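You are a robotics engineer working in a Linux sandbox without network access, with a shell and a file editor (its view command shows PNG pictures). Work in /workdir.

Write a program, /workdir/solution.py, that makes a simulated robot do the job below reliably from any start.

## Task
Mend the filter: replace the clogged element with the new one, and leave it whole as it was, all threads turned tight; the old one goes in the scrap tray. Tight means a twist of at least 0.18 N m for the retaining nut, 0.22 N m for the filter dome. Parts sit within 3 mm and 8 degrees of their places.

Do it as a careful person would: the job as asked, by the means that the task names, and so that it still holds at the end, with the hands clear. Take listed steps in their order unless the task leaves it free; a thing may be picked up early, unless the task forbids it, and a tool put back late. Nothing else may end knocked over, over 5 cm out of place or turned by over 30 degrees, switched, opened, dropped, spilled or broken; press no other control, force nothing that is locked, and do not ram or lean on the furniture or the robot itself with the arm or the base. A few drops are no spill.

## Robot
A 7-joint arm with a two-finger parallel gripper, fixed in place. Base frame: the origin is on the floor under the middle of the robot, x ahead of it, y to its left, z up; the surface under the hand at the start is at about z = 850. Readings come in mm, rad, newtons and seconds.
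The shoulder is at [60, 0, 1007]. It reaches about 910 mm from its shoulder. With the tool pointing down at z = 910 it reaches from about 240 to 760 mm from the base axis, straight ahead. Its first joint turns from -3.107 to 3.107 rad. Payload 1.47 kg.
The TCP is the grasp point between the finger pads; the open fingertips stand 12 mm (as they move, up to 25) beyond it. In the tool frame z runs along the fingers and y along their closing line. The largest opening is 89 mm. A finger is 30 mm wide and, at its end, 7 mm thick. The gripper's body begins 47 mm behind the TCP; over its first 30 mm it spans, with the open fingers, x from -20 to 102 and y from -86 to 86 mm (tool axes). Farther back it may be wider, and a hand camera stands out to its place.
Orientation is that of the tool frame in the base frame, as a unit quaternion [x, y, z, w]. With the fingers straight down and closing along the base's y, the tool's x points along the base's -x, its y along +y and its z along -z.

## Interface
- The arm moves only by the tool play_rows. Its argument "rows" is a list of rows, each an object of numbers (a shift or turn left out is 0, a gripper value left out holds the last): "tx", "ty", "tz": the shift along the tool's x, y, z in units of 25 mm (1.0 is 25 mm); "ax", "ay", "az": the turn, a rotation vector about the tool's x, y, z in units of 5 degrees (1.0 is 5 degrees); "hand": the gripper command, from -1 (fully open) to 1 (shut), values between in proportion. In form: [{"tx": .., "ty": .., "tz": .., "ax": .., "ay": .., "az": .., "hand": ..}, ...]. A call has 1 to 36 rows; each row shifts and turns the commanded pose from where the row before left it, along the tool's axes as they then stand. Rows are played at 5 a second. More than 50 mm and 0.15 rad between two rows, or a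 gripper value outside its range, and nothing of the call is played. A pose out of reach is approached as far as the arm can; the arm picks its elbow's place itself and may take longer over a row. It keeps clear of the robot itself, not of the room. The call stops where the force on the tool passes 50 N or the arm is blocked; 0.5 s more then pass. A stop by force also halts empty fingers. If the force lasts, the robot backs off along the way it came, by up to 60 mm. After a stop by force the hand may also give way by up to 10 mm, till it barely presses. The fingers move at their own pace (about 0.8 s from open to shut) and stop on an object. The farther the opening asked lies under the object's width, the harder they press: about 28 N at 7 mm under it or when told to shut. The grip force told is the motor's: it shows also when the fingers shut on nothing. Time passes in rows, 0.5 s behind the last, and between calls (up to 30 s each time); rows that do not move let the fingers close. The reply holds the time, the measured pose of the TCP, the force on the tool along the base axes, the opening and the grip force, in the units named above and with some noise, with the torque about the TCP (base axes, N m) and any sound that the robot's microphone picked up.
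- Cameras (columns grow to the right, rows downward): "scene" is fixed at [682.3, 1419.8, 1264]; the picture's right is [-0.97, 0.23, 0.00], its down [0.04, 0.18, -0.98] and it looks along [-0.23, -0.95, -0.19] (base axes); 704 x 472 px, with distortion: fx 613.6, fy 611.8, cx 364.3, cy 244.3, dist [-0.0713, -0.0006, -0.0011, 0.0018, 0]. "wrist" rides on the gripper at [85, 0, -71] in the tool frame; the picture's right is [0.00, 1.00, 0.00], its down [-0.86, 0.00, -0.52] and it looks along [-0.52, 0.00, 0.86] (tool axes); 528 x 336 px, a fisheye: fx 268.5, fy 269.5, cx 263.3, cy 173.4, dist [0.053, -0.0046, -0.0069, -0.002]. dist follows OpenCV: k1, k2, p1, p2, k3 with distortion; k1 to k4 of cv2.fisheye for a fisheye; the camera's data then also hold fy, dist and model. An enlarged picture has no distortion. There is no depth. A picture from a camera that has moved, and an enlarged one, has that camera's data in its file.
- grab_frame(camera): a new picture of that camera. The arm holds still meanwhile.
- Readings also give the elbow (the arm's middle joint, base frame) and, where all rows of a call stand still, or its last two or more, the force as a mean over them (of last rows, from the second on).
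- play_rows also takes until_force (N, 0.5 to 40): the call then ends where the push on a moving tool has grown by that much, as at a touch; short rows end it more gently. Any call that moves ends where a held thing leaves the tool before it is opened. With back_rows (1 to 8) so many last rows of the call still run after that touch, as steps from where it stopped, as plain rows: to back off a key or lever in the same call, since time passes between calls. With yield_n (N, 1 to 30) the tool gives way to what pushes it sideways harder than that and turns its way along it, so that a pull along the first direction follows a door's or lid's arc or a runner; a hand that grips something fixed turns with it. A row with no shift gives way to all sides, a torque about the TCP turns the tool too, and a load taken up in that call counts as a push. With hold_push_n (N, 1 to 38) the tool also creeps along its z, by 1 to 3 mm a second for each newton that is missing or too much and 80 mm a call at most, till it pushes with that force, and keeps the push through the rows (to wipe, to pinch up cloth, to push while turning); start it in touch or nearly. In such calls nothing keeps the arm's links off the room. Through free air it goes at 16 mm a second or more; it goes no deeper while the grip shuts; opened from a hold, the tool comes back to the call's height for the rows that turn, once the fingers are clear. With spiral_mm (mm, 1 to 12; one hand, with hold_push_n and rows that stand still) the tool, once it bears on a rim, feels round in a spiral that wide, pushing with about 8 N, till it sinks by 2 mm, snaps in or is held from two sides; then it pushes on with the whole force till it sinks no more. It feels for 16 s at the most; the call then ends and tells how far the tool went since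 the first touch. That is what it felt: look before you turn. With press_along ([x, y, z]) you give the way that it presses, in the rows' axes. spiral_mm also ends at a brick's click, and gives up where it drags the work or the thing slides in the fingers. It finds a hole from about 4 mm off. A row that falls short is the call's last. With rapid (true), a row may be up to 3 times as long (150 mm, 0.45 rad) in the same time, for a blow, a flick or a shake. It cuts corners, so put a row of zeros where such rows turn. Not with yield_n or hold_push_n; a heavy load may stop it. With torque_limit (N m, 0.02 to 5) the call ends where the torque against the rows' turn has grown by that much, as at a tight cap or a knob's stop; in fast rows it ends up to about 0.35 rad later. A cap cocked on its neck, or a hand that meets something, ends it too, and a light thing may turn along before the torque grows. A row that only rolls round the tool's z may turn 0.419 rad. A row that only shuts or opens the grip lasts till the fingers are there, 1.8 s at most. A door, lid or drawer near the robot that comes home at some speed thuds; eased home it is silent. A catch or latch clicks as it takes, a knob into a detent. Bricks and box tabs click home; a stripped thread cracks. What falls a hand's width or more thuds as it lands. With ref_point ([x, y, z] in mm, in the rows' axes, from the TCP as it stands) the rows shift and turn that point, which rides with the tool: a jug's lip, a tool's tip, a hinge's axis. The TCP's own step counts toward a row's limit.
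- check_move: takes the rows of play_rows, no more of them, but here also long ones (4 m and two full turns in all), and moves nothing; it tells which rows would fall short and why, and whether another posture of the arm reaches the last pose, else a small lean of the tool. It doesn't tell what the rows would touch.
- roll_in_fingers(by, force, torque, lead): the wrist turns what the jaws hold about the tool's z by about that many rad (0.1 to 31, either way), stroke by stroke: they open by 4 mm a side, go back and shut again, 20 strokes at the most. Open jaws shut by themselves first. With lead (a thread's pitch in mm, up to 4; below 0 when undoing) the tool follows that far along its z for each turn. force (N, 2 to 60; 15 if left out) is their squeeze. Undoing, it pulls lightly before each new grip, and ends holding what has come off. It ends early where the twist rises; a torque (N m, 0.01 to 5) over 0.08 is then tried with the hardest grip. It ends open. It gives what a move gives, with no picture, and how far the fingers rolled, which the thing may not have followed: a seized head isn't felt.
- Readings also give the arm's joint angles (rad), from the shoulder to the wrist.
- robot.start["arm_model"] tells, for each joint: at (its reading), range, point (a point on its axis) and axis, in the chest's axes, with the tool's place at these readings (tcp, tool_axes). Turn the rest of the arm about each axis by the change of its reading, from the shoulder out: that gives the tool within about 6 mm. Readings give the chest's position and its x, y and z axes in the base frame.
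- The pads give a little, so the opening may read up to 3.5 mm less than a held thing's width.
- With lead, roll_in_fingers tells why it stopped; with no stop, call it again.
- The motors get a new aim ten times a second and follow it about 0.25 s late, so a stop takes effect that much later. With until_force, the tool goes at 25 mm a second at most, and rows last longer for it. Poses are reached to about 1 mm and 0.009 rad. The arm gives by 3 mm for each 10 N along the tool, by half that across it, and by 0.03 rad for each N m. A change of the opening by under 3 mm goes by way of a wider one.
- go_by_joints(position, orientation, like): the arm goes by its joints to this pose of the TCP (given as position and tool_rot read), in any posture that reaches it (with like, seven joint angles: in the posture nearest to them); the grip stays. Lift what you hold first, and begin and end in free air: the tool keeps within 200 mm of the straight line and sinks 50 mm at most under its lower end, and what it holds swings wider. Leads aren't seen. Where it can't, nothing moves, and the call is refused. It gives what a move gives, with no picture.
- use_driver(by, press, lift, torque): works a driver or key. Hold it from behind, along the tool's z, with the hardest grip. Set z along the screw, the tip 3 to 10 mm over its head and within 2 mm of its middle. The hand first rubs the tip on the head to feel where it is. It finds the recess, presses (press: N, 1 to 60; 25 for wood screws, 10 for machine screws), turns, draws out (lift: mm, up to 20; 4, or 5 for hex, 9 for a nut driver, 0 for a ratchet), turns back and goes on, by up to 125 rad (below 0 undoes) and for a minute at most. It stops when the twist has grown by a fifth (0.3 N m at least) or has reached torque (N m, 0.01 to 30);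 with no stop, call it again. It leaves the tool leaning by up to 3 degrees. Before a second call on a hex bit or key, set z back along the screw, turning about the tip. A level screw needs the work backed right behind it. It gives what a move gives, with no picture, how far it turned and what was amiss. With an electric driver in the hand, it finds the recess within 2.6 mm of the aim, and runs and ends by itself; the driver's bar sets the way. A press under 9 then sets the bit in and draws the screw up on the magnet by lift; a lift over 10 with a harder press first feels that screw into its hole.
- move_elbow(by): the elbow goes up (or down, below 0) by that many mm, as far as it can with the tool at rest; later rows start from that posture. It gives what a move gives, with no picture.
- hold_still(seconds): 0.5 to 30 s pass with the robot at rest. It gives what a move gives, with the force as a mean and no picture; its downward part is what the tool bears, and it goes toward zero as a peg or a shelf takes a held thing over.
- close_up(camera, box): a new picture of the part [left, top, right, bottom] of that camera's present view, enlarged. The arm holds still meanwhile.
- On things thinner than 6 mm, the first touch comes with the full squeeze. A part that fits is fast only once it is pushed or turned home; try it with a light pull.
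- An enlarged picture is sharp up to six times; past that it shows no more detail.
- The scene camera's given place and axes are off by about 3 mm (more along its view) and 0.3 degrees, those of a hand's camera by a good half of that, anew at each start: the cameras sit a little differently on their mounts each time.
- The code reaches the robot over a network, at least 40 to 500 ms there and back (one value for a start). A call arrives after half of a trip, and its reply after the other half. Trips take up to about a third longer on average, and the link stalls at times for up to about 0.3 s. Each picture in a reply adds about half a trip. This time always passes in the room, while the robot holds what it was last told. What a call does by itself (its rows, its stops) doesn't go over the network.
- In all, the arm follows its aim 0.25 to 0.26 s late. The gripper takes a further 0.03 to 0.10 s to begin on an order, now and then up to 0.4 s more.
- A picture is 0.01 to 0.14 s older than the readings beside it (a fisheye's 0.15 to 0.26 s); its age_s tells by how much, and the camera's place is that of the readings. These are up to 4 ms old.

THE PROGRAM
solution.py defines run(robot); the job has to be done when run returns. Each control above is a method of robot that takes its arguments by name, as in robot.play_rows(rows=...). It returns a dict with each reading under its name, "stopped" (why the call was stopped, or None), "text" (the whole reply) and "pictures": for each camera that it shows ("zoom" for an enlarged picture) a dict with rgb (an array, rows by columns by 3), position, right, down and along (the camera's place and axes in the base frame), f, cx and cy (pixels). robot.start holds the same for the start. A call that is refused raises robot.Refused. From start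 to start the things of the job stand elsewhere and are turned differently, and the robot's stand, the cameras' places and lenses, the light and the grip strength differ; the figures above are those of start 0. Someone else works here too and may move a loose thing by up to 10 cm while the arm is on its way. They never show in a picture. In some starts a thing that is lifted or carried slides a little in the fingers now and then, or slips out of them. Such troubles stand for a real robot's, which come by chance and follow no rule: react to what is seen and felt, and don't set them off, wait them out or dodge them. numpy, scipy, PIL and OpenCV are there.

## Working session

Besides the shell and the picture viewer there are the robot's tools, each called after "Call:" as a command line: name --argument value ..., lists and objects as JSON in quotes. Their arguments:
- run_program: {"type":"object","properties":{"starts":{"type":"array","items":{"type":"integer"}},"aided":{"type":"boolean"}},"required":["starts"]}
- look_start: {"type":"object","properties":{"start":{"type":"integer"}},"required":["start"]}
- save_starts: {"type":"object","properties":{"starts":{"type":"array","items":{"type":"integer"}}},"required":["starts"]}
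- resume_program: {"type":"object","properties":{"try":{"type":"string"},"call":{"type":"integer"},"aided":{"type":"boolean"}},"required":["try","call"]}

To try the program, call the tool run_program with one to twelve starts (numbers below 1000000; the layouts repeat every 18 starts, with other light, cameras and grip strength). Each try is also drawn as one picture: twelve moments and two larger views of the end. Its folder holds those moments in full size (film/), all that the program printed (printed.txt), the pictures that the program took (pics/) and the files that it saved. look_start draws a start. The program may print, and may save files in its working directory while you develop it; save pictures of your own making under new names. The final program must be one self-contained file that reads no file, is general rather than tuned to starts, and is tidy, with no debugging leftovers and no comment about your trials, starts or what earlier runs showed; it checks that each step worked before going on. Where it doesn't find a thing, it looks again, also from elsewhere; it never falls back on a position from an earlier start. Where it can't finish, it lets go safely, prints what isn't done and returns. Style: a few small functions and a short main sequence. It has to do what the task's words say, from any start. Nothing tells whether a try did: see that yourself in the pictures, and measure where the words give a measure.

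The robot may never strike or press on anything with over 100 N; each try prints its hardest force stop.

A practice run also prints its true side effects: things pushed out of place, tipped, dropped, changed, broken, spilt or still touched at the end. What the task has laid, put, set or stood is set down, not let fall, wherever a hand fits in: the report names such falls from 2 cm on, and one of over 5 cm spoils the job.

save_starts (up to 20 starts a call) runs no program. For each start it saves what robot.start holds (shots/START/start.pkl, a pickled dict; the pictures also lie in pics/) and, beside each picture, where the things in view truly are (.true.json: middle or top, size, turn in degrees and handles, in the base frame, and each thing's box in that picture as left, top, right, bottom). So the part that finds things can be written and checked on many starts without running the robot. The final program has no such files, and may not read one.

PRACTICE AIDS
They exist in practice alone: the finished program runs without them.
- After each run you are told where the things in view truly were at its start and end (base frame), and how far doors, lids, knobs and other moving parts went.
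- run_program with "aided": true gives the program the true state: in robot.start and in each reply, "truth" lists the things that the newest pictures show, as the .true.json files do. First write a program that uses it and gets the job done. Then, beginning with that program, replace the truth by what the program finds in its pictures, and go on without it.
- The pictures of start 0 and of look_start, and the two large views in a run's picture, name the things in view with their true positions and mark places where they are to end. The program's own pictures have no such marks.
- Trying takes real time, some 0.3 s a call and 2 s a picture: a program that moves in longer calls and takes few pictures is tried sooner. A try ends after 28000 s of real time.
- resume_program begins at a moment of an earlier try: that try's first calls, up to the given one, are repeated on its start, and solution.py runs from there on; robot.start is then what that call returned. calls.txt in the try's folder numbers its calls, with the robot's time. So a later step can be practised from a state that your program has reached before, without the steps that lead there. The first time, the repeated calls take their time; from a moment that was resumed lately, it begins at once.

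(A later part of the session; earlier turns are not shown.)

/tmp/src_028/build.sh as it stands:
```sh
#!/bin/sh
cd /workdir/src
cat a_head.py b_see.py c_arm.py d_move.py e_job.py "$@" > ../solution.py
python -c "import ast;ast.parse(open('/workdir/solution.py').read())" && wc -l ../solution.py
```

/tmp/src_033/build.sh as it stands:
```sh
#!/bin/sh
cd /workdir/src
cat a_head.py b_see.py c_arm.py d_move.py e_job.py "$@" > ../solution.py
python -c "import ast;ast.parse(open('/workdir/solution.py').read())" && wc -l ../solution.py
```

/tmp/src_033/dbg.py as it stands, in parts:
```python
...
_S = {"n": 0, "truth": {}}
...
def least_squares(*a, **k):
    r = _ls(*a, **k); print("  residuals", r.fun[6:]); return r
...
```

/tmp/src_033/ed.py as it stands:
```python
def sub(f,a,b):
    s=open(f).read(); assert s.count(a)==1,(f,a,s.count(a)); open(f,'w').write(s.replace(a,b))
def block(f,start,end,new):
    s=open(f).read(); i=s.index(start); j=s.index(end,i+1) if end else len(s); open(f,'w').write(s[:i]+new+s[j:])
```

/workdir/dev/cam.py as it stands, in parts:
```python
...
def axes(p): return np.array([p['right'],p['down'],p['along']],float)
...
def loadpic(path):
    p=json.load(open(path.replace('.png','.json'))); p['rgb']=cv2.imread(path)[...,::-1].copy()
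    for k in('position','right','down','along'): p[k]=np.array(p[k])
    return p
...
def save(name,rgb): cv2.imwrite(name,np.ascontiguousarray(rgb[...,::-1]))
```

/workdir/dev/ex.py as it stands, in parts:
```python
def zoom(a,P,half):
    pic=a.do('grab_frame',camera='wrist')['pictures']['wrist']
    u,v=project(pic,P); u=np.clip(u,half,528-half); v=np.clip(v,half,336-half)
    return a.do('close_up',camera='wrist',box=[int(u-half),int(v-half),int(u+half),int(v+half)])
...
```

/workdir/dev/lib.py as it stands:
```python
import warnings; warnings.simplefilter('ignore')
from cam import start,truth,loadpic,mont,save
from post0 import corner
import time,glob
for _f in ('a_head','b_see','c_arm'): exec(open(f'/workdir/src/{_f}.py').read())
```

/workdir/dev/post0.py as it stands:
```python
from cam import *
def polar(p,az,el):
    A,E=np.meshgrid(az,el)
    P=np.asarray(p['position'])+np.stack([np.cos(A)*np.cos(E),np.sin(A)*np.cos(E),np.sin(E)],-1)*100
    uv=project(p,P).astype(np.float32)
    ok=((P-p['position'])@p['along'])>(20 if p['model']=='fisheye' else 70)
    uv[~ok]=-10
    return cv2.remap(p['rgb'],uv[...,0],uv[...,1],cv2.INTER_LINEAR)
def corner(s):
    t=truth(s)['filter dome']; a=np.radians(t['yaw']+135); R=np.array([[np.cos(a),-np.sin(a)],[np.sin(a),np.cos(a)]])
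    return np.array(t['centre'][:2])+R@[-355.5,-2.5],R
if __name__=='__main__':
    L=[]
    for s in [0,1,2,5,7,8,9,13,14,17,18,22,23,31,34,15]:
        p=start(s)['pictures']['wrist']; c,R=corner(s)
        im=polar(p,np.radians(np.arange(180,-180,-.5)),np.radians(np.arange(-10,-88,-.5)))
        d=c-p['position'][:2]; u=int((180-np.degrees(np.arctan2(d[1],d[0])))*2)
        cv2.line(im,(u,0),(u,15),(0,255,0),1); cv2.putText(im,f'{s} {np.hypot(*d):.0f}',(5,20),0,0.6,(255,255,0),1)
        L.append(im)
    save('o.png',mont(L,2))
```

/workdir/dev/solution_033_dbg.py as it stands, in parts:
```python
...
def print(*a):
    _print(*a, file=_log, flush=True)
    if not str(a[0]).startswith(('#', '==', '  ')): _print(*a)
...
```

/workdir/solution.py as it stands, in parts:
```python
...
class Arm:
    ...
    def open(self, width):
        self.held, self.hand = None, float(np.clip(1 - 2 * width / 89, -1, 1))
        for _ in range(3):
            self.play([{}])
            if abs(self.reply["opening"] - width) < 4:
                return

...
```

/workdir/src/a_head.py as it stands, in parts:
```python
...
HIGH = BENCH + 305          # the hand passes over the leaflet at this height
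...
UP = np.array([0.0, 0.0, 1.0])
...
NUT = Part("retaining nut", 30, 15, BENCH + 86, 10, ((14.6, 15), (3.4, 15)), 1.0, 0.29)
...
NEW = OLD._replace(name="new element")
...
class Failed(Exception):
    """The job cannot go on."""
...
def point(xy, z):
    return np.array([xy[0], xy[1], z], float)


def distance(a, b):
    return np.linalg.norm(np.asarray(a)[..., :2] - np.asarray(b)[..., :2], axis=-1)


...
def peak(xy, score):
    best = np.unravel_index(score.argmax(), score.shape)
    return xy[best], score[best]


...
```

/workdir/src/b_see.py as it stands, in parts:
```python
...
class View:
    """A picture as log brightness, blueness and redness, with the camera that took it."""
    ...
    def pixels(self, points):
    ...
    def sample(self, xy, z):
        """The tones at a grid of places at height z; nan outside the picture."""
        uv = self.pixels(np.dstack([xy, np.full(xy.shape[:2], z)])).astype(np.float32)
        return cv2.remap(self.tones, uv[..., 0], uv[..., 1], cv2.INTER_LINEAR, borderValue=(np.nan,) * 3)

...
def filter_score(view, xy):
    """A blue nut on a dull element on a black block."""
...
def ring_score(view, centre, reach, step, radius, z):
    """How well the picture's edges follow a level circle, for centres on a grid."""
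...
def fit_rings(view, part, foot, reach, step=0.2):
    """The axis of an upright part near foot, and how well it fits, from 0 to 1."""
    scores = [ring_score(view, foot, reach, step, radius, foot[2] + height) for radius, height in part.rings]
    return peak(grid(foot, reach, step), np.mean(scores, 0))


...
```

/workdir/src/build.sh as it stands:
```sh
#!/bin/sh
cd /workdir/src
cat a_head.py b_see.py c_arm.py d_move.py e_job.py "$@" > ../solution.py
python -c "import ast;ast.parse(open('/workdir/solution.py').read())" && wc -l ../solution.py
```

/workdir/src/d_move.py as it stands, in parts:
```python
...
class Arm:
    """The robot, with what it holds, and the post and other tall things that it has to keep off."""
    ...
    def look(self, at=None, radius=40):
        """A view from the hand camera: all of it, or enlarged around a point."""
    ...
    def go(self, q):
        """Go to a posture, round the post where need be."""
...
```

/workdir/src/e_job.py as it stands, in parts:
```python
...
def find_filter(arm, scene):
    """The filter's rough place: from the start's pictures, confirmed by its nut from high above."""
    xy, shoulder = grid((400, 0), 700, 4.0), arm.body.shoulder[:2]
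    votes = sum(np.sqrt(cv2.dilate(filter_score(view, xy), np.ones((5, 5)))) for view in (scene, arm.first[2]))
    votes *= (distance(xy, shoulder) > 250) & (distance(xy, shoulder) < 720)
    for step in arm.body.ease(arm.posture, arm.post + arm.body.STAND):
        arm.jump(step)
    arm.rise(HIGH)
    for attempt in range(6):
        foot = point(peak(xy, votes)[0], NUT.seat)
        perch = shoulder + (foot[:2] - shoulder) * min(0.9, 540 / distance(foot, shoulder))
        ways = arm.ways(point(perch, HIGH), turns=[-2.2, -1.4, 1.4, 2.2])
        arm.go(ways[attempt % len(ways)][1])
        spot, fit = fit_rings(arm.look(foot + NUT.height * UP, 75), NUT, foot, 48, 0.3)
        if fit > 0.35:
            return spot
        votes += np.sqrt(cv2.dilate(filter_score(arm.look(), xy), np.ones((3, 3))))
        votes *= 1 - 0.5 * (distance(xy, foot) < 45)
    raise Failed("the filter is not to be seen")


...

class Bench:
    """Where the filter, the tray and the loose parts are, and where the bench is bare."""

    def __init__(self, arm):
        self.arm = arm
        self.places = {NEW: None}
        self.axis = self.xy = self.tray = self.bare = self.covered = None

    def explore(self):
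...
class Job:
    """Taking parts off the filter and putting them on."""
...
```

Call:
run_program --starts '[202,203,204,205,206,207,208,209,210,211,212,213]'

```text
start 202: the program ran to its end; ended at 575 s after 303 calls; force stops 0; side effects: none; picture: runs/037_start202/film.png
truly, at the start (base frame, mm): new element middle [683.0, 319.0, 870.0], turned -7.0 degrees; retaining nut middle [566.0, 255.0, 943.0], turned -135.0 degrees; filter dome middle [566.0, 255.0, 922.0], turned -135.0 degrees; clogged element middle [566.0, 255.0, 916.0], turned -135.0 degrees; vac scrap top [480.0, 381.0, 854.0], turned 34.0 degrees; scrap tray middle [480.0, 381.0, 864.0], turned 34.0 degrees
truly, at the end (base frame, mm): new element middle [566.0, 255.0, 916.0], turned 60.0 degrees; retaining nut middle [566.0, 255.0, 943.0], turned -73.0 degrees; filter dome middle [566.0, 255.0, 922.0], turned 81.0 degrees; clogged element middle [479.0, 383.0, 874.0], turned -98.0 degrees; vac scrap top [480.0, 381.0, 854.0], turned 34.0 degrees; scrap tray middle [480.0, 381.0, 864.0], turned 34.0 degrees; leaflet middle [753.0, 88.0, 983.0], turned -127.0 degrees
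The filter is mended.

start 203: the program ran to its end; ended at 604 s after 330 calls; force stops 0; side effects: none; picture: runs/037_start203/film.png
truly, at the start (base frame, mm): new element middle [244.0, 415.0, 870.0], turned 132.0 degrees; retaining nut middle [424.0, 325.0, 943.0], turned -135.0 degrees; filter dome middle [424.0, 325.0, 922.0], turned -135.0 degrees; clogged element middle [424.0, 325.0, 916.0], turned -135.0 degrees; vac scrap top [327.0, 350.0, 854.0], turned 135.0 degrees; scrap tray middle [327.0, 350.0, 864.0], turned 135.0 degrees
truly, at the end (base frame, mm): new element middle [424.0, 326.0, 916.0], turned 89.0 degrees; retaining nut middle [424.0, 325.0, 943.0], turned -46.0 degrees; filter dome middle [424.0, 325.0, 922.0], turned 109.0 degrees; clogged element middle [327.0, 351.0, 874.0], turned -124.0 degrees; vac scrap top [327.0, 350.0, 854.0], turned 135.0 degrees; leaflet middle [574.0, 227.0, 983.0], turned -134.0 degrees; scrap tray middle [327.0, 350.0, 864.0], turned 135.0 degrees
The filter is mended.

start 204: the program ran to its end; ended at 616 s after 313 calls; force stops 0; side effects: none; picture: runs/037_start204/film.png
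truly, at the start (base frame, mm): new element middle [425.0, 534.0, 870.0], turned 106.0 degrees; retaining nut middle [495.0, 396.0, 943.0], turned -135.0 degrees; filter dome middle [495.0, 396.0, 922.0], turned -135.0 degrees; clogged element middle [495.0, 396.0, 916.0], turned -135.0 degrees; vac scrap top [414.0, 286.0, 854.0], turned -135.0 degrees; leaflet middle [608.0, 182.0, 983.0], turned -138.0 degrees; scrap tray middle [414.0, 286.0, 864.0], turned -135.0 degrees
truly, at the end (base frame, mm): new element middle [495.0, 396.0, 916.0], turned 93.0 degrees; retaining nut middle [495.0, 396.0, 943.0], turned -57.0 degrees; filter dome middle [495.0, 396.0, 922.0], turned 148.0 degrees; clogged element middle [414.0, 288.0, 874.0], turned -139.0 degrees; vac scrap top [414.0, 286.0, 854.0], turned -135.0 degrees; scrap tray middle [414.0, 286.0, 864.0], turned -135.0 degrees; leaflet middle [608.0, 182.0, 983.0], turned -138.0 degrees
The filter is mended.

start 205: the program ran to its end; ended at 592 s after 324 calls; force stops 0; side effects: none; picture: runs/037_start205/film.png
truly, at the start (base frame, mm): new element middle [405.0, 364.0, 870.0], turned 27.0 degrees; retaining nut middle [495.0, 325.0, 943.0], turned -135.0 degrees; filter dome middle [495.0, 325.0, 922.0], turned -135.0 degrees; clogged element middle [495.0, 325.0, 916.0], turned -135.0 degrees; vac scrap top [414.0, 216.0, 854.0], turned -135.0 degrees; scrap tray middle [414.0, 216.0, 864.0], turned -135.0 degrees
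truly, at the end (base frame, mm): new element middle [495.0, 325.0, 916.0], turned -119.0 degrees; retaining nut middle [495.0, 325.0, 943.0], turned -6.0 degrees; filter dome middle [495.0, 325.0, 922.0], turned 60.0 degrees; clogged element middle [413.0, 215.0, 874.0], turned -140.0 degrees; vac scrap top [414.0, 216.0, 854.0], turned -135.0 degrees; scrap tray middle [414.0, 216.0, 864.0], turned -135.0 degrees; leaflet middle [681.0, 149.0, 983.0], turned -124.0 degrees
The filter is mended.

start 206: the program ran to its end; ended at 632 s after 323 calls; force stops 0; side effects: none; picture: runs/037_start206/film.png
truly, at the start (base frame, mm): new element middle [383.0, 602.0, 870.0], turned -138.0 degrees; retaining nut middle [460.0, 431.0, 943.0], turned -135.0 degrees; filter dome middle [460.0, 431.0, 922.0], turned -135.0 degrees; clogged element middle [460.0, 431.0, 916.0], turned -135.0 degrees; vac scrap top [342.0, 477.0, 854.0], turned 170.0 degrees
truly, at the end (base frame, mm): new element middle [460.0, 431.0, 916.0], turned -152.0 degrees; retaining nut middle [460.0, 431.0, 943.0], turned -51.0 degrees; filter dome middle [460.0, 431.0, 922.0], turned 109.0 degrees; clogged element middle [341.0, 479.0, 874.0], turned -123.0 degrees; vac scrap top [342.0, 477.0, 854.0], turned 170.0 degrees; leaflet middle [572.0, 268.0, 983.0], turned -117.0 degrees; scrap tray middle [342.0, 477.0, 864.0], turned 170.0 degrees
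The filter is mended.

start 207: the program ran to its end; ended at 52 s after 25 calls; force stops 0; side effects: none; picture: runs/037_start207/film.png
truly, at the start (base frame, mm): new element middle [383.0, 485.0, 870.0], turned 68.0 degrees; retaining nut middle [424.0, 325.0, 943.0], turned -135.0 degrees; filter dome middle [424.0, 325.0, 922.0], turned -135.0 degrees; clogged element middle [424.0, 325.0, 916.0], turned -135.0 degrees; vac scrap top [302.0, 409.0, 854.0], turned 147.0 degrees; scrap tray middle [302.0, 409.0, 864.0], turned 147.0 degrees
truly, at the end (base frame, mm): new element middle [383.0, 485.0, 870.0], turned 68.0 degrees; retaining nut middle [424.0, 325.0, 943.0], turned -135.0 degrees; filter dome middle [424.0, 325.0, 922.0], turned -135.0 degrees; clogged element middle [424.0, 325.0, 916.0], turned -135.0 degrees; vac scrap top [302.0, 409.0, 854.0], turned 147.0 degrees; leaflet middle [524.0, 161.0, 983.0], turned -155.0 degrees; scrap tray middle [302.0, 409.0, 864.0], turned 147.0 degrees
Stopped: the filter's axis cannot be made out. Not done: find the filter and its parts; take the dome off; take the nut off; put the clogged element in the tray; fit the new element; screw the nut on; screw the dome on.

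start 208: the program ran to its end; ended at 654 s after 329 calls; force stops 0; side effects: none; picture: runs/037_start208/film.png
truly, at the start (base frame, mm): new element middle [539.0, 516.0, 870.0], turned -41.0 degrees; retaining nut middle [495.0, 325.0, 943.0], turned -135.0 degrees; filter dome middle [495.0, 325.0, 922.0], turned -135.0 degrees; clogged element middle [495.0, 325.0, 916.0], turned -135.0 degrees; vac scrap top [349.0, 400.0, 854.0], turned 144.0 degrees; scrap tray middle [349.0, 400.0, 864.0], turned 144.0 degrees; leaflet middle [672.0, 183.0, 983.0], turned -130.0 degrees
truly, at the end (base frame, mm): new element middle [495.0, 326.0, 916.0], turned -42.0 degrees; retaining nut middle [495.0, 325.0, 943.0], turned -66.0 degrees; filter dome middle [495.0, 325.0, 922.0], turned 87.0 degrees; clogged element middle [349.0, 402.0, 874.0], turned -96.0 degrees; vac scrap top [349.0, 400.0, 854.0], turned 144.0 degrees; leaflet middle [672.0, 183.0, 983.0], turned -130.0 degrees; scrap tray middle [349.0, 400.0, 864.0], turned 144.0 degrees
The filter is mended.

start 209: the program ran to its end; ended at 596 s after 313 calls; force stops 0; side effects: none; picture: runs/037_start209/film.png
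truly, at the start (base frame, mm): new element middle [417.0, 391.0, 870.0], turned -18.0 degrees; retaining nut middle [389.0, 290.0, 943.0], turned -135.0 degrees; filter dome middle [389.0, 290.0, 922.0], turned -135.0 degrees; clogged element middle [389.0, 290.0, 916.0], turned -135.0 degrees; vac scrap top [308.0, 180.0, 854.0], turned -135.0 degrees; leaflet middle [558.0, 90.0, 983.0], turned -148.0 degrees; scrap tray middle [308.0, 180.0, 864.0], turned -135.0 degrees
truly, at the end (base frame, mm): new element middle [389.0, 290.0, 916.0], turned -24.0 degrees; retaining nut middle [389.0, 290.0, 943.0], turned 9.0 degrees; filter dome middle [389.0, 290.0, 922.0], turned 93.0 degrees; clogged element middle [309.0, 183.0, 874.0], turned -140.0 degrees; vac scrap top [308.0, 180.0, 854.0], turned -135.0 degrees; scrap tray middle [308.0, 180.0, 864.0], turned -135.0 degrees; leaflet middle [558.0, 90.0, 983.0], turned -148.0 degrees
The filter is mended.

start 210: the program ran to its end; ended at 589 s after 310 calls; force stops 0; side effects: none; picture: runs/037_start210/film.png
truly, at the start (base frame, mm): new element middle [545.0, 394.0, 870.0], turned 75.0 degrees; retaining nut middle [530.0, 290.0, 943.0], turned -135.0 degrees; filter dome middle [530.0, 290.0, 922.0], turned -135.0 degrees; clogged element middle [530.0, 290.0, 916.0], turned -135.0 degrees; vac scrap top [449.0, 180.0, 854.0], turned -135.0 degrees; scrap tray middle [449.0, 180.0, 864.0], turned -135.0 degrees; leaflet middle [703.0, 97.0, 983.0], turned -121.0 degrees
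truly, at the end (base frame, mm): new element middle [530.0, 290.0, 916.0], turned 68.0 degrees; retaining nut middle [530.0, 290.0, 943.0], turned 176.0 degrees; filter dome middle [530.0, 290.0, 922.0], turned 102.0 degrees; clogged element middle [450.0, 182.0, 874.0], turned -139.0 degrees; vac scrap top [449.0, 180.0, 854.0], turned -135.0 degrees; scrap tray middle [449.0, 180.0, 864.0], turned -135.0 degrees; leaflet middle [703.0, 97.0, 983.0], turned -121.0 degrees
The filter is mended.

start 211: the program ran to its end; ended at 562 s after 299 calls; force stops 0; side effects: none; picture: runs/037_start211/film.png
truly, at the start (base frame, mm): new element middle [423.0, 425.0, 870.0], turned 171.0 degrees; retaining nut middle [389.0, 290.0, 943.0], turned -135.0 degrees; filter dome middle [389.0, 290.0, 922.0], turned -135.0 degrees; clogged element middle [389.0, 290.0, 916.0], turned -135.0 degrees; vac scrap top [264.0, 348.0, 854.0], turned -46.0 degrees; scrap tray middle [264.0, 348.0, 864.0], turned -46.0 degrees
truly, at the end (base frame, mm): new element middle [389.0, 290.0, 916.0], turned 162.0 degrees; retaining nut middle [389.0, 290.0, 943.0], turned 98.0 degrees; filter dome middle [389.0, 290.0, 922.0], turned 161.0 degrees; clogged element middle [264.0, 350.0, 874.0], turned -118.0 degrees; vac scrap top [264.0, 348.0, 854.0], turned -46.0 degrees; leaflet middle [512.0, 141.0, 983.0], turned -135.0 degrees; scrap tray middle [264.0, 348.0, 864.0], turned -46.0 degrees
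The filter is mended.

start 212: the program ran to its end; ended at 662 s after 295 calls; force stops 0; side effects: none; picture: runs/037_start212/film.png
truly, at the start (base frame, mm): new element middle [476.0, 56.0, 870.0], turned -77.0 degrees; retaining nut middle [523.0, 283.0, 943.0], turned -45.0 degrees; filter dome middle [523.0, 283.0, 922.0], turned -45.0 degrees; clogged element middle [523.0, 283.0, 916.0], turned -45.0 degrees; vac scrap top [633.0, 202.0, 854.0], turned -45.0 degrees
truly, at the end (base frame, mm): new element middle [523.0, 283.0, 916.0], turned -54.0 degrees; retaining nut middle [523.0, 283.0, 943.0], turned 125.0 degrees; filter dome middle [523.0, 283.0, 922.0], turned -162.0 degrees; clogged element middle [634.0, 203.0, 874.0], turned -35.0 degrees; vac scrap top [633.0, 202.0, 854.0], turned -45.0 degrees; scrap tray middle [633.0, 202.0, 864.0], turned -45.0 degrees; leaflet middle [684.0, 477.0, 983.0], turned -40.0 degrees
The filter is mended.

start 213: the program ran to its end; ended at 576 s after 299 calls; force stops 0; side effects: none; picture: runs/037_start213/film.png
truly, at the start (base frame, mm): new element middle [455.0, 461.0, 870.0], turned 79.0 degrees; retaining nut middle [566.0, 325.0, 943.0], turned -135.0 degrees; filter dome middle [566.0, 325.0, 922.0], turned -135.0 degrees; clogged element middle [566.0, 325.0, 916.0], turned -135.0 degrees; vac scrap top [484.0, 216.0, 854.0], turned -135.0 degrees; scrap tray middle [484.0, 216.0, 864.0], turned -135.0 degrees
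truly, at the end (base frame, mm): new element middle [566.0, 326.0, 916.0], turned 63.0 degrees; retaining nut middle [566.0, 325.0, 943.0], turned -4.0 degrees; filter dome middle [566.0, 325.0, 922.0], turned 86.0 degrees; clogged element middle [486.0, 218.0, 874.0], turned -141.0 degrees; vac scrap top [484.0, 216.0, 854.0], turned -135.0 degrees; leaflet middle [712.0, 163.0, 983.0], turned -133.0 degrees; scrap tray middle [484.0, 216.0, 864.0], turned -135.0 degrees
The filter is mended.
```

```bash
cd /workdir; cp solution.py dev/solution_037_clean.py; cat runs/037_start207/calls.txt | cut -c1-200; ls runs/037_start207/pics | grep png; python - <<'EOF'
from PIL import Image
import glob
fs=sorted(glob.glob('/workdir/runs/037_start207/pics/*zoom.png'))
ims=[Image.open(f).resize((340,340)) for f in fs]
o=Image.new('RGB',(340*4,340*((len(ims)+3)//4)))
for k,i in enumerate(ims):o.paste(i,(340*(k%4),340*(k//4)))
o.save('/workdir/dev/o.png')
EOF
```

```text
1 1.8 s play_rows
2 10.3 s go_by_joints
3 10.8 s grab_frame
4 14.3 s go_by_joints
5 16.3 s play_rows
6 17.5 s go_by_joints
7 19.3 s go_by_joints
8 21.5 s go_by_joints
9 21.9 s close_up
10 24.3 s play_rows
11 26.3 s go_by_joints
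12 26.7 s close_up
13 30.6 s go_by_joints
14 31.1 s close_up
15 34.9 s go_by_joints
16 35.5 s close_up
17 37.5 s go_by_joints
18 38.0 s close_up
19 41.4 s go_by_joints
20 41.8 s close_up
21 45.3 s go_by_joints
22 45.8 s close_up
23 49.2 s go_by_joints
24 49.7 s close_up
25 52.1 s play_rows
000_scene.png
000_wrist.png
004_wrist.png
011_zoom.png
015_zoom.png
018_zoom.png
020_zoom.png
023_zoom.png
025_zoom.png
028_zoom.png
030_zoom.png
```

View /workdir/dev/o.png

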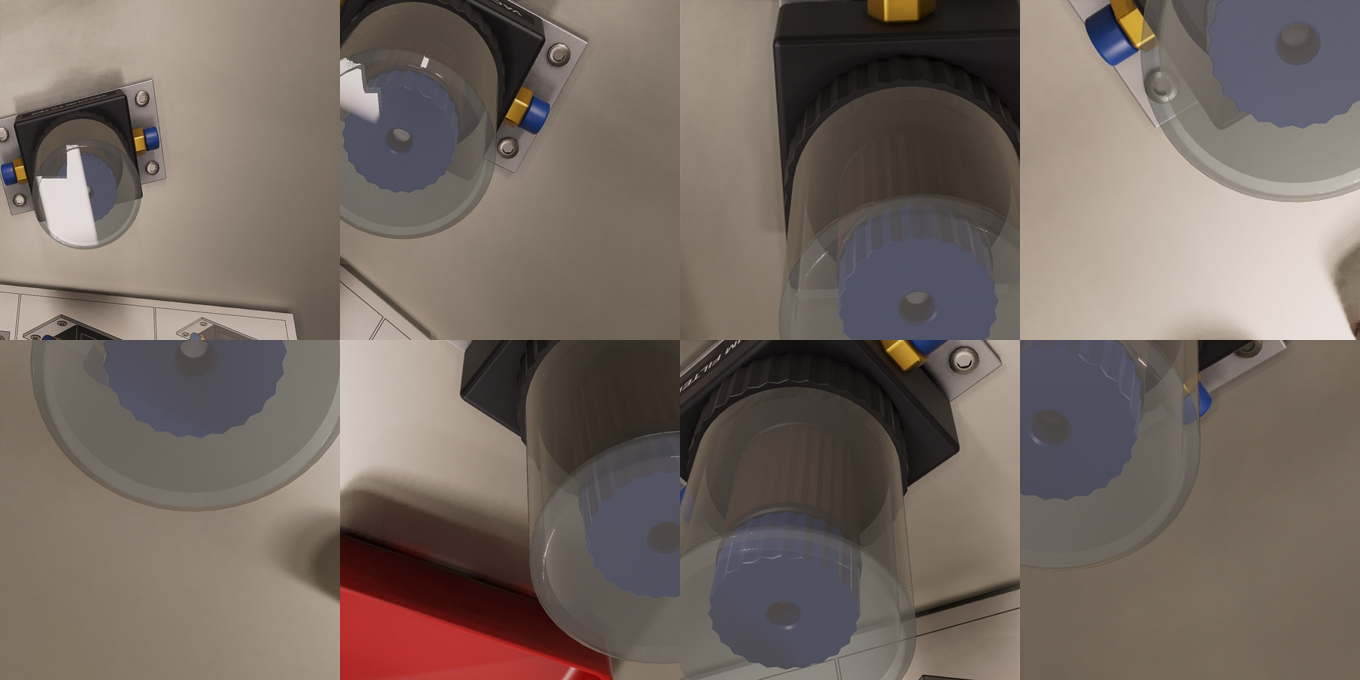

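```bash
cd /workdir/dev; grep -n 'def loadpic' -A12 cam.py; python - <<'EOF'
from lib import *
np.set_printoptions(precision=2,suppress=True,linewidth=200)
for f in sorted(glob.glob('../runs/037_start207/pics/*zoom.png'))[:3]:
    v=View(loadpic(f))
    c=v.eye+v.axes[2]*(951-v.eye[2])/v.axes[2][2]
    print(f,c,'wide',fit_rings(v,NUT,point(c,936),48,0.3),'true',fit_rings(v,NUT,np.array([424,325,936.]),6))
EOF
```

```text
44:def loadpic(path):
45-    p=json.load(open(path.replace('.png','.json'))); p['rgb']=cv2.imread(path)[...,::-1].copy()
46-    for k in('position','right','down','along'): p[k]=np.array(p[k])
47-    return p
48-def mont(L,n):
49-    h=max(a.shape[0] for a in L); w=max(a.shape[1] for a in L)
50-    L=[np.pad(a,((0,h-a.shape[0]),(0,w-a.shape[1]),(0,0))) for a in L]
51-    while len(L)%n: L.append(np.zeros_like(L[0]))
52-    return np.vstack([np.hstack(L[i:i+n]) for i in range(0,len(L),n)])
53-def save(name,rgb): cv2.imwrite(name,np.ascontiguousarray(rgb[...,::-1]))
../runs/037_start207/pics/011_zoom.png [459.96 232.6  951.  ] wide (array([451.56, 259.3 ]), np.float64(0.2219591617252123)) true (array([424.8, 324.6]), np.float64(0.14348684503130793))
../runs/037_start207/pics/015_zoom.png [476.81 341.3  951.  ] wide (array([435.71, 353.3 ]), np.float64(0.3748336395256153)) true (array([425.4, 326.4]), np.float64(0.5552051545217659))
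../runs/037_start207/pics/018_zoom.png [412.09 330.39 951.  ] wide (array([424.09, 325.89]), np.float64(0.5533802859643142)) true (array([424. , 325.8]), np.float64(0.5660475579609499))
```

```bash
cd /workdir/dev; python - <<'EOF'
from lib import *
np.set_printoptions(precision=2,suppress=True,linewidth=200)
for f in sorted(glob.glob('../runs/037_start207/pics/*zoom.png'))[:3]:
    p=loadpic(f); v=View(p); h,w=p['rgb'].shape[:2]
    ray=v.axes[2]+v.axes[0]*(w/2-p['cx'])/p['f']+v.axes[1]*(h/2-p['cy'])/p['f']
    c=v.eye+ray*(951-v.eye[2])/ray[2]
    xy,fit=fit_rings(v,NUT,point(c,936),48,0.3)
    print(f,c,'wide',xy,fit,'pix',v.pixels(point(xy,951))/w*340,[ring_score(v,xy,0.3,0.3,r,951).max() for r in (14.6,3.4)], v.sample(xy[None,None]+[[[9,0],[0,9],[-9,0],[0,-9]]],951)[0,:,1])
EOF
```

```text
../runs/037_start207/pics/011_zoom.png [452.57 354.21 951.  ] wide [444.47 350.61] 0.42348415639295783 pix [151.78 167.49] [np.float64(0.013917537506290392), np.float64(0.8413182611559662)] [0.01 0.01 0.04 0.02]
../runs/037_start207/pics/015_zoom.png [442.26 351.84 951.  ] wide [425.46 326.34] 0.5420781973277127 pix [ 59.77 140.46] [np.float64(0.4128628460873227), np.float64(0.7347668639036942)] [0.31 0.31 0.31 0.3 ]
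../runs/037_start207/pics/018_zoom.png [435.69 354.09 951.  ] wide [423.99 325.89] 0.5530481035844643 pix [236.48 306.68] [np.float64(0.3479712407471023), np.float64(0.7684695751829571)] [0.33 0.32 0.32 0.33]
```

```bash
cd /workdir/src; cat > /tmp/e.py <<'EOF'
from ed import *
sub('e_job.py','confirmed by its nut from high above."""','confirmed by two sights of its nut from high above."""')
block('e_job.py','    for attempt in range(6):\n        foot = point(peak','class Bench:','''    sights = []
    for attempt in range(9):
        foot = point(peak(xy, votes)[0], NUT.seat)
        perch = shoulder + (foot[:2] - shoulder) * min(0.9, 540 / distance(foot, shoulder))
        ways = arm.ways(point(perch, HIGH), turns=[-2.2, -1.4, 1.4, 2.2])
        arm.go(ways[attempt and 1 + (attempt - 1) % (len(ways) - 1 or 1) if len(ways) > 1 else 0][1])
        spot, fit = fit_rings(arm.look(foot + NUT.height * UP, 75), NUT, foot, 48, 0.3)
        if fit > 0.35 and any(distance(spot, other) < 7 for other in sights):
            return spot
        votes += np.sqrt(cv2.dilate(filter_score(arm.look(), xy), np.ones((3, 3))))
        if fit > 0.35:
            sights.append(spot)
        else:
            votes *= 1 - 0.4 * (distance(xy, foot) < 45)
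    raise Failed("the filter is not to be seen")


def calibrate(arm, axis):
    """Sight the nut from several sides and heights: this gives both its axis and the camera's error."""
    top, sights = NUT.seat + NUT.height, []

    def misses(guess):
        out = [guess[2:5] / 15, guess[5:] / 0.03]
        for rotation, eye, ray in sights:
            eye, ray = eye + rotation.apply(guess[2:5]), ray + np.cross(rotation.apply(guess[5:]), ray)
            out.append((eye + ray * (top - eye[2]) / ray[2])[:2] - guess[:2])
        return np.concatenate(out)

    for spread in 1.0, 0.7:
        for height, turn in (110, 2.1), (110, 0), (110, -2.1), (35, -2.6), (35, -0.9), (35, 0.9), (35, 2.6):
            arm.go(arm.ways(point(axis, top + height), turns=[turn * spread])[0][1])
            view = arm.look(point(axis, top), 32)
            seen, fit = fit_rings(view, NUT, point(axis, NUT.seat), 10)
            if fit > 0.25:
                sights.append((arm.rotation, view.eye, point(seen, top) - view.eye))
        result = least_squares(misses, np.r_[axis, np.zeros(6)], loss="cauchy", f_scale=0.4, x_scale="jac")
        if (np.linalg.norm(result.fun[6:].reshape(-1, 2), axis=1) < 0.7).sum() >= 5:
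            arm.mount = result.x[2:]
            return result.x[:2]
    raise Failed("the filter's axis cannot be made out")


''')
sub('e_job.py','''        arm.go(ways[attempt and 1 + (attempt - 1) % (len(ways) - 1 or 1) if len(ways) > 1 else 0][1])
''','''        arm.go(max(ways, key=lambda way: min(np.abs(way[1] - tried).max(1).min(), 0.5))[1])
        tried.append(arm.posture)
''')
sub('e_job.py','''    sights = []
    for attempt in range(9):''','''    sights, tried = [], [np.zeros(7)]
    for _ in range(9):''')
EOF
PYTHONPATH=. python /tmp/e.py; ./build.sh dbg.py; cd ..; grep -h -E 'find_filter \[|-> calibrate' runs/03[235]*/log.txt | cut -c1-40 | paste - - | python -c "
import sys,re,numpy as np
for l in sys.stdin:
    v=[float(x) for x in re.findall(r'[\d.]+',l)][:4]
    if len(v)==4: print(np.round(np.hypot(v[0]-v[2],v[1]-v[3]),1),end=' ')
"; echo; grep -h residuals runs/033*/log.txt | cut -c1-150
```

```text
1027 ../solution.py
0.4 1.8 1.6 1.2 1.7 1.9 2.0 2.8 1.2 1.0 1.1 0.7 1.3 2.3 0.9 1.0 
  residuals [ 0.02 -0.04  0.1   0.07 -0.02  0.09  0.04 -0.07 -0.12 -0.01  0.04 -0.01 -0.07 -0.02]
  residuals [ 0.17 -0.08  0.09 -0.12  0.11 -0.21 -0.1   0.22 -0.01  0.09 -0.18  0.08 -0.07  0.03]
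  residuals [ 0.21 -0.16 -0.01  0.08 -0.09 -0.16 -0.33 -0.01  0.08  0.88 -0.03 -0.    0.08  0.06]
  residuals [-0.05  0.15 -0.04 -0.05  0.9   0.05 -0.14  0.11  0.75 -0.03 -0.06 -0.19 -0.04 -0.05]
  residuals [-0.08  0.17 -0.06  0.08  0.05  0.12 -0.06 -1.18  0.16 -0.24 -0.26 -0.15  0.32  0.11]
  residuals [-0.06  0.23 -0.16  0.02  0.06  0.06  0.15 -0.22 -0.43 -0.48  0.07  0.28  0.16 -0.07]
  residuals [-0.5   0.14 -0.18 -0.09 -0.01  0.06 -1.08 -0.02  0.4   0.17  0.21 -0.14  0.13 -0.11]
  residuals [ 0.1  -0.03 -0.03 -0.08  0.04 -0.16 -0.12 -0.1  -0.05  0.06 -0.16  0.21  0.32  0.13]
  residuals [ 0.43 -0.28  0.28  0.07 -0.06 -0.1   0.14  0.14 -0.09 -0.06 -0.22  0.04 -0.54  0.11]
  residuals [-0.04 -0.47  0.51 -0.13 -0.01  0.   -0.05  0.25 -0.02  0.07 -0.03  0.1  -0.05 -0.04]
  residuals [ 0.14 -0.11 -0.07  0.02 -0.18 -0.27 -0.01 -0.57 -0.08  0.26  0.03  0.16  0.18  0.16]
```

```bash
cd /workdir/src; cat > /tmp/e.py <<'EOF'
from ed import *
sub('e_job.py','''        arm.go(max(ways, key=lambda way: min(np.abs(way[1] - tried).max(1).min(), 0.5))[1])
        tried.append(arm.posture)
        spot, fit = fit_rings(arm.look(foot + NUT.height * UP, 75), NUT, foot, 48, 0.3)
        if fit > 0.35 and any(distance(spot, other) < 7 for other in sights):
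''','''        arm.go(ways[attempt % len(ways)][1])
        view = arm.look(foot + NUT.height * UP, 75)
        spot, fit = fit_rings(view, NUT, foot, 48, 0.3)
        if fit > 0.35 and any(distance(spot, seen) < 7 and distance(view.eye, eye) > 40 for seen, eye in sights):
''')
sub('e_job.py','''    sights, tried = [], [np.zeros(7)]
    for _ in range(9):''','''    sights = []
    for attempt in range(10):''')
sub('e_job.py','sights.append(spot)','sights.append((spot, view.eye))')
EOF
PYTHONPATH=. python /tmp/e.py; ./build.sh dbg.py; sed -n '/^def find_filter/,/^def calibrate/p' e_job.py; cat x_init.py
```

```text
1027 ../solution.py
def find_filter(arm, scene):
    """The filter's rough place: from the start's pictures, confirmed by two sights of its nut from high above."""
    xy, shoulder = grid((400, 0), 700, 4.0), arm.body.shoulder[:2]
    votes = sum(np.sqrt(cv2.dilate(filter_score(view, xy), np.ones((5, 5)))) for view in (scene, arm.first[2]))
    votes *= (distance(xy, shoulder) > 250) & (distance(xy, shoulder) < 720)
    for step in arm.body.ease(arm.posture, arm.post + arm.body.STAND):
        arm.jump(step)
    arm.rise(HIGH)
    sights = []
    for attempt in range(10):
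        foot = point(peak(xy, votes)[0], NUT.seat)
        perch = shoulder + (foot[:2] - shoulder) * min(0.9, 540 / distance(foot, shoulder))
        ways = arm.ways(point(perch, HIGH), turns=[-2.2, -1.4, 1.4, 2.2])
        arm.go(ways[attempt % len(ways)][1])
        view = arm.look(foot + NUT.height * UP, 75)
        spot, fit = fit_rings(view, NUT, foot, 48, 0.3)
        if fit > 0.35 and any(distance(spot, seen) < 7 and distance(view.eye, eye) > 40 for seen, eye in sights):
            return spot
        votes += np.sqrt(cv2.dilate(filter_score(arm.look(), xy), np.ones((3, 3))))
        if fit > 0.35:
            sights.append((spot, view.eye))
        else:
            votes *= 1 - 0.4 * (distance(xy, foot) < 45)
    raise Failed("the filter is not to be seen")


def calibrate(arm, axis):
def _run(robot):
    Job(Arm(robot))
```

```bash
cd /workdir/src; cat > x_init.py <<'EOF'
def _run(robot):
    job = Job(Arm(robot)); b = job.bench
    b.explore()
    T = _S["truth"]
    e = lambda p, n: None if p is None or n not in T else round(float(distance(p, T[n][0])), 1)
    print("err", e(b.axis, "filter dome"), e(b.places[NEW], "new element"), e(b.tray, "scrap tray"))
EOF
./build.sh dbg.py x_init.py
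```

```text
1033 ../solution.py
```

Call:
run_program --starts '[207,100,101,102,103,104,105,106,107,108,109,110]' --aided true

```text
start 207: the program ran to its end; ended at 86 s after 44 calls; force stops 0; side effects: none; picture: runs/038_start207/film.png
truly, at the start (base frame, mm): new element middle [383.0, 485.0, 870.0], turned 68.0 degrees; retaining nut middle [424.0, 325.0, 943.0], turned -135.0 degrees; filter dome middle [424.0, 325.0, 922.0], turned -135.0 degrees; clogged element middle [424.0, 325.0, 916.0], turned -135.0 degrees; vac scrap top [302.0, 409.0, 854.0], turned 147.0 degrees; scrap tray middle [302.0, 409.0, 864.0], turned 147.0 degrees
truly, at the end (base frame, mm): new element middle [383.0, 485.0, 870.0], turned 68.0 degrees; retaining nut middle [424.0, 325.0, 943.0], turned -135.0 degrees; filter dome middle [424.0, 325.0, 922.0], turned -135.0 degrees; clogged element middle [424.0, 325.0, 916.0], turned -135.0 degrees; vac scrap top [302.0, 409.0, 854.0], turned 147.0 degrees; leaflet middle [524.0, 161.0, 983.0], turned -155.0 degrees; scrap tray middle [302.0, 409.0, 864.0], turned 147.0 degrees
k)
  File "solution.py", line 596, in calibrate
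    raise Failed("the filter's axis cannot be made out")
<run_path>.Failed: the filter's axis cannot be made out

start 100: the program ran to its end; ended at 60 s after 34 calls; force stops 0; side effects: none; picture: runs/038_start100/film.png
truly, at the start (base frame, mm): new element middle [539.0, 516.0, 870.0], turned -41.0 degrees; retaining nut middle [495.0, 325.0, 943.0], turned -135.0 degrees; filter dome middle [495.0, 325.0, 922.0], turned -135.0 degrees; clogged element middle [495.0, 325.0, 916.0], turned -135.0 degrees; vac scrap top [349.0, 400.0, 854.0], turned 144.0 degrees
truly, at the end (base frame, mm): new element middle [539.0, 516.0, 870.0], turned -41.0 degrees; retaining nut middle [495.0, 325.0, 943.0], turned -135.0 degrees; filter dome middle [495.0, 325.0, 922.0], turned -135.0 degrees; clogged element middle [495.0, 325.0, 916.0], turned -135.0 degrees; vac scrap top [349.0, 400.0, 854.0], turned 144.0 degrees; leaflet middle [672.0, 183.0, 983.0], turned -130.0 degrees; scrap tray middle [349.0, 400.0, 864.0], turned 144.0 degrees
err 0.3 3.3 7.6

start 101: the program ran to its end; ended at 83 s after 49 calls; force stops 0; side effects: none; picture: runs/038_start101/film.png
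truly, at the start (base frame, mm): new element middle [417.0, 391.0, 870.0], turned -18.0 degrees; retaining nut middle [389.0, 290.0, 943.0], turned -135.0 degrees; filter dome middle [389.0, 290.0, 922.0], turned -135.0 degrees; clogged element middle [389.0, 290.0, 916.0], turned -135.0 degrees; vac scrap top [308.0, 180.0, 854.0], turned -135.0 degrees; leaflet middle [558.0, 90.0, 983.0], turned -148.0 degrees; scrap tray middle [308.0, 180.0, 864.0], turned -135.0 degrees
truly, at the end (base frame, mm): new element middle [417.0, 391.0, 870.0], turned -18.0 degrees; retaining nut middle [389.0, 290.0, 943.0], turned -135.0 degrees; filter dome middle [389.0, 290.0, 922.0], turned -135.0 degrees; clogged element middle [389.0, 290.0, 916.0], turned -135.0 degrees; vac scrap top [308.0, 180.0, 854.0], turned -135.0 degrees; scrap tray middle [308.0, 180.0, 864.0], turned -135.0 degrees; leaflet middle [558.0, 90.0, 983.0], turned -148.0 degrees
err 0.3 1.8 1.2

start 102: the program ran to its end; ended at 64 s after 34 calls; force stops 0; side effects: none; picture: runs/038_start102/film.png
truly, at the start (base frame, mm): new element middle [545.0, 394.0, 870.0], turned 75.0 degrees; retaining nut middle [530.0, 290.0, 943.0], turned -135.0 degrees; filter dome middle [530.0, 290.0, 922.0], turned -135.0 degrees; clogged element middle [530.0, 290.0, 916.0], turned -135.0 degrees; vac scrap top [449.0, 180.0, 854.0], turned -135.0 degrees; scrap tray middle [449.0, 180.0, 864.0], turned -135.0 degrees
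truly, at the end (base frame, mm): new element middle [545.0, 394.0, 870.0], turned 75.0 degrees; retaining nut middle [530.0, 290.0, 943.0], turned -135.0 degrees; filter dome middle [530.0, 290.0, 922.0], turned -135.0 degrees; clogged element middle [530.0, 290.0, 916.0], turned -135.0 degrees; vac scrap top [449.0, 180.0, 854.0], turned -135.0 degrees; scrap tray middle [449.0, 180.0, 864.0], turned -135.0 degrees; leaflet middle [703.0, 97.0, 983.0], turned -121.0 degrees
err 0.7 1.3 2.7

start 103: the program ran to its end; ended at 58 s after 36 calls; force stops 0; side effects: none; picture: runs/038_start103/film.png
truly, at the start (base frame, mm): new element middle [423.0, 425.0, 870.0], turned 171.0 degrees; retaining nut middle [389.0, 290.0, 943.0], turned -135.0 degrees; filter dome middle [389.0, 290.0, 922.0], turned -135.0 degrees; clogged element middle [389.0, 290.0, 916.0], turned -135.0 degrees; vac scrap top [264.0, 348.0, 854.0], turned -46.0 degrees; leaflet middle [512.0, 141.0, 983.0], turned -135.0 degrees
truly, at the end (base frame, mm): new element middle [423.0, 425.0, 870.0], turned 171.0 degrees; retaining nut middle [389.0, 290.0, 943.0], turned -135.0 degrees; filter dome middle [389.0, 290.0, 922.0], turned -135.0 degrees; clogged element middle [389.0, 290.0, 916.0], turned -135.0 degrees; vac scrap top [264.0, 348.0, 854.0], turned -46.0 degrees; leaflet middle [512.0, 141.0, 983.0], turned -135.0 degrees; scrap tray middle [264.0, 348.0, 864.0], turned -46.0 degrees
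err 0.1 1.5 5.5

start 104: the program ran to its end; ended at 53 s after 33 calls; force stops 0; side effects: none; picture: runs/038_start104/film.png
truly, at the start (base frame, mm): new element middle [476.0, 56.0, 870.0], turned -77.0 degrees; retaining nut middle [523.0, 283.0, 943.0], turned -45.0 degrees; filter dome middle [523.0, 283.0, 922.0], turned -45.0 degrees; clogged element middle [523.0, 283.0, 916.0], turned -45.0 degrees; vac scrap top [633.0, 202.0, 854.0], turned -45.0 degrees
truly, at the end (base frame, mm): new element middle [476.0, 56.0, 870.0], turned -77.0 degrees; retaining nut middle [523.0, 283.0, 943.0], turned -45.0 degrees; filter dome middle [523.0, 283.0, 922.0], turned -45.0 degrees; clogged element middle [523.0, 283.0, 916.0], turned -45.0 degrees; vac scrap top [633.0, 202.0, 854.0], turned -45.0 degrees; scrap tray middle [633.0, 202.0, 864.0], turned -45.0 degrees; leaflet middle [684.0, 477.0, 983.0], turned -40.0 degrees
err 0.1 2.2 3.8

start 105: the program ran to its end; ended at 57 s after 32 calls; force stops 0; side effects: none; picture: runs/038_start105/film.png
truly, at the start (base frame, mm): new element middle [455.0, 461.0, 870.0], turned 79.0 degrees; retaining nut middle [566.0, 325.0, 943.0], turned -135.0 degrees; filter dome middle [566.0, 325.0, 922.0], turned -135.0 degrees; clogged element middle [566.0, 325.0, 916.0], turned -135.0 degrees; vac scrap top [484.0, 216.0, 854.0], turned -135.0 degrees
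truly, at the end (base frame, mm): new element middle [455.0, 461.0, 870.0], turned 79.0 degrees; retaining nut middle [566.0, 325.0, 943.0], turned -135.0 degrees; filter dome middle [566.0, 325.0, 922.0], turned -135.0 degrees; clogged element middle [566.0, 325.0, 916.0], turned -135.0 degrees; vac scrap top [484.0, 216.0, 854.0], turned -135.0 degrees; leaflet middle [712.0, 163.0, 983.0], turned -133.0 degrees; scrap tray middle [484.0, 216.0, 864.0], turned -135.0 degrees
err 0.2 1.3 2.1

start 106: the program ran to its end; ended at 77 s after 48 calls; force stops 0; side effects: none; picture: runs/038_start106/film.png
truly, at the start (base frame, mm): new element middle [446.0, 615.0, 870.0], turned -124.0 degrees; retaining nut middle [460.0, 431.0, 943.0], turned -135.0 degrees; filter dome middle [460.0, 431.0, 922.0], turned -135.0 degrees; clogged element middle [460.0, 431.0, 916.0], turned -135.0 degrees; vac scrap top [331.0, 486.0, 854.0], turned 79.0 degrees
truly, at the end (base frame, mm): new element middle [446.0, 615.0, 870.0], turned -124.0 degrees; retaining nut middle [460.0, 431.0, 943.0], turned -135.0 degrees; filter dome middle [460.0, 431.0, 922.0], turned -135.0 degrees; clogged element middle [460.0, 431.0, 916.0], turned -135.0 degrees; vac scrap top [331.0, 486.0, 854.0], turned 79.0 degrees; leaflet middle [652.0, 329.0, 983.0], turned -148.0 degrees; scrap tray middle [331.0, 486.0, 864.0], turned 79.0 degrees
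err 1.0 1.3 2.7

start 107: the program ran to its end; ended at 62 s after 35 calls; force stops 0; side effects: none; picture: runs/038_start107/film.png
truly, at the start (base frame, mm): new element middle [473.0, 535.0, 870.0], turned 88.0 degrees; retaining nut middle [530.0, 290.0, 943.0], turned -135.0 degrees; filter dome middle [530.0, 290.0, 922.0], turned -135.0 degrees; clogged element middle [530.0, 290.0, 916.0], turned -135.0 degrees; vac scrap top [414.0, 327.0, 854.0], turned 136.0 degrees; scrap tray middle [414.0, 327.0, 864.0], turned 136.0 degrees; leaflet middle [633.0, 117.0, 983.0], turned -116.0 degrees
truly, at the end (base frame, mm): new element middle [473.0, 535.0, 870.0], turned 88.0 degrees; retaining nut middle [530.0, 290.0, 943.0], turned -135.0 degrees; filter dome middle [530.0, 290.0, 922.0], turned -135.0 degrees; clogged element middle [530.0, 290.0, 916.0], turned -135.0 degrees; vac scrap top [414.0, 327.0, 854.0], turned 136.0 degrees; leaflet middle [633.0, 117.0, 983.0], turned -116.0 degrees; scrap tray middle [414.0, 327.0, 864.0], turned 136.0 degrees
err 0.4 3.6 2.5

start 108: the program ran to its end; ended at 72 s after 34 calls; force stops 0; side effects: none; picture: runs/038_start108/film.png
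truly, at the start (base frame, mm): new element middle [459.0, 417.0, 870.0], turned 35.0 degrees; retaining nut middle [495.0, 325.0, 943.0], turned -135.0 degrees; filter dome middle [495.0, 325.0, 922.0], turned -135.0 degrees; clogged element middle [495.0, 325.0, 916.0], turned -135.0 degrees; vac scrap top [414.0, 216.0, 854.0], turned -135.0 degrees; scrap tray middle [414.0, 216.0, 864.0], turned -135.0 degrees; leaflet middle [622.0, 150.0, 983.0], turned -143.0 degrees
truly, at the end (base frame, mm): new element middle [459.0, 417.0, 870.0], turned 35.0 degrees; retaining nut middle [495.0, 325.0, 943.0], turned -135.0 degrees; filter dome middle [495.0, 325.0, 922.0], turned -135.0 degrees; clogged element middle [495.0, 325.0, 916.0], turned -135.0 degrees; vac scrap top [414.0, 216.0, 854.0], turned -135.0 degrees; leaflet middle [622.0, 150.0, 983.0], turned -143.0 degrees; scrap tray middle [414.0, 216.0, 864.0], turned -135.0 degrees
err 1.2 1.8 2.3

start 109: the program ran to its end; ended at 75 s after 48 calls; force stops 0; side effects: none; picture: runs/038_start109/film.png
truly, at the start (base frame, mm): new element middle [513.0, 539.0, 870.0], turned 96.0 degrees; retaining nut middle [495.0, 325.0, 943.0], turned -135.0 degrees; filter dome middle [495.0, 325.0, 922.0], turned -135.0 degrees; clogged element middle [495.0, 325.0, 916.0], turned -135.0 degrees; vac scrap top [414.0, 216.0, 854.0], turned -135.0 degrees; scrap tray middle [414.0, 216.0, 864.0], turned -135.0 degrees
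truly, at the end (base frame, mm): new element middle [513.0, 539.0, 870.0], turned 96.0 degrees; retaining nut middle [495.0, 325.0, 943.0], turned -135.0 degrees; filter dome middle [495.0, 325.0, 922.0], turned -135.0 degrees; clogged element middle [495.0, 325.0, 916.0], turned -135.0 degrees; vac scrap top [414.0, 216.0, 854.0], turned -135.0 degrees; scrap tray middle [414.0, 216.0, 864.0], turned -135.0 degrees; leaflet middle [642.0, 141.0, 983.0], turned -122.0 degrees
err 0.8 1.3 1.7

start 110: the program ran to its end; ended at 68 s after 35 calls; force stops 0; side effects: none; picture: runs/038_start110/film.png
truly, at the start (base frame, mm): new element middle [629.0, 427.0, 870.0], turned 125.0 degrees; retaining nut middle [566.0, 325.0, 943.0], turned -135.0 degrees; filter dome middle [566.0, 325.0, 922.0], turned -135.0 degrees; clogged element middle [566.0, 325.0, 916.0], turned -135.0 degrees; vac scrap top [484.0, 216.0, 854.0], turned -135.0 degrees; scrap tray middle [484.0, 216.0, 864.0], turned -135.0 degrees
truly, at the end (base frame, mm): new element middle [629.0, 427.0, 870.0], turned 125.0 degrees; retaining nut middle [566.0, 325.0, 943.0], turned -135.0 degrees; filter dome middle [566.0, 325.0, 922.0], turned -135.0 degrees; clogged element middle [566.0, 325.0, 916.0], turned -135.0 degrees; vac scrap top [484.0, 216.0, 854.0], turned -135.0 degrees; scrap tray middle [484.0, 216.0, 864.0], turned -135.0 degrees; leaflet middle [723.0, 154.0, 983.0], turned -119.0 degrees
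err 0.2 2.0 2.1
```

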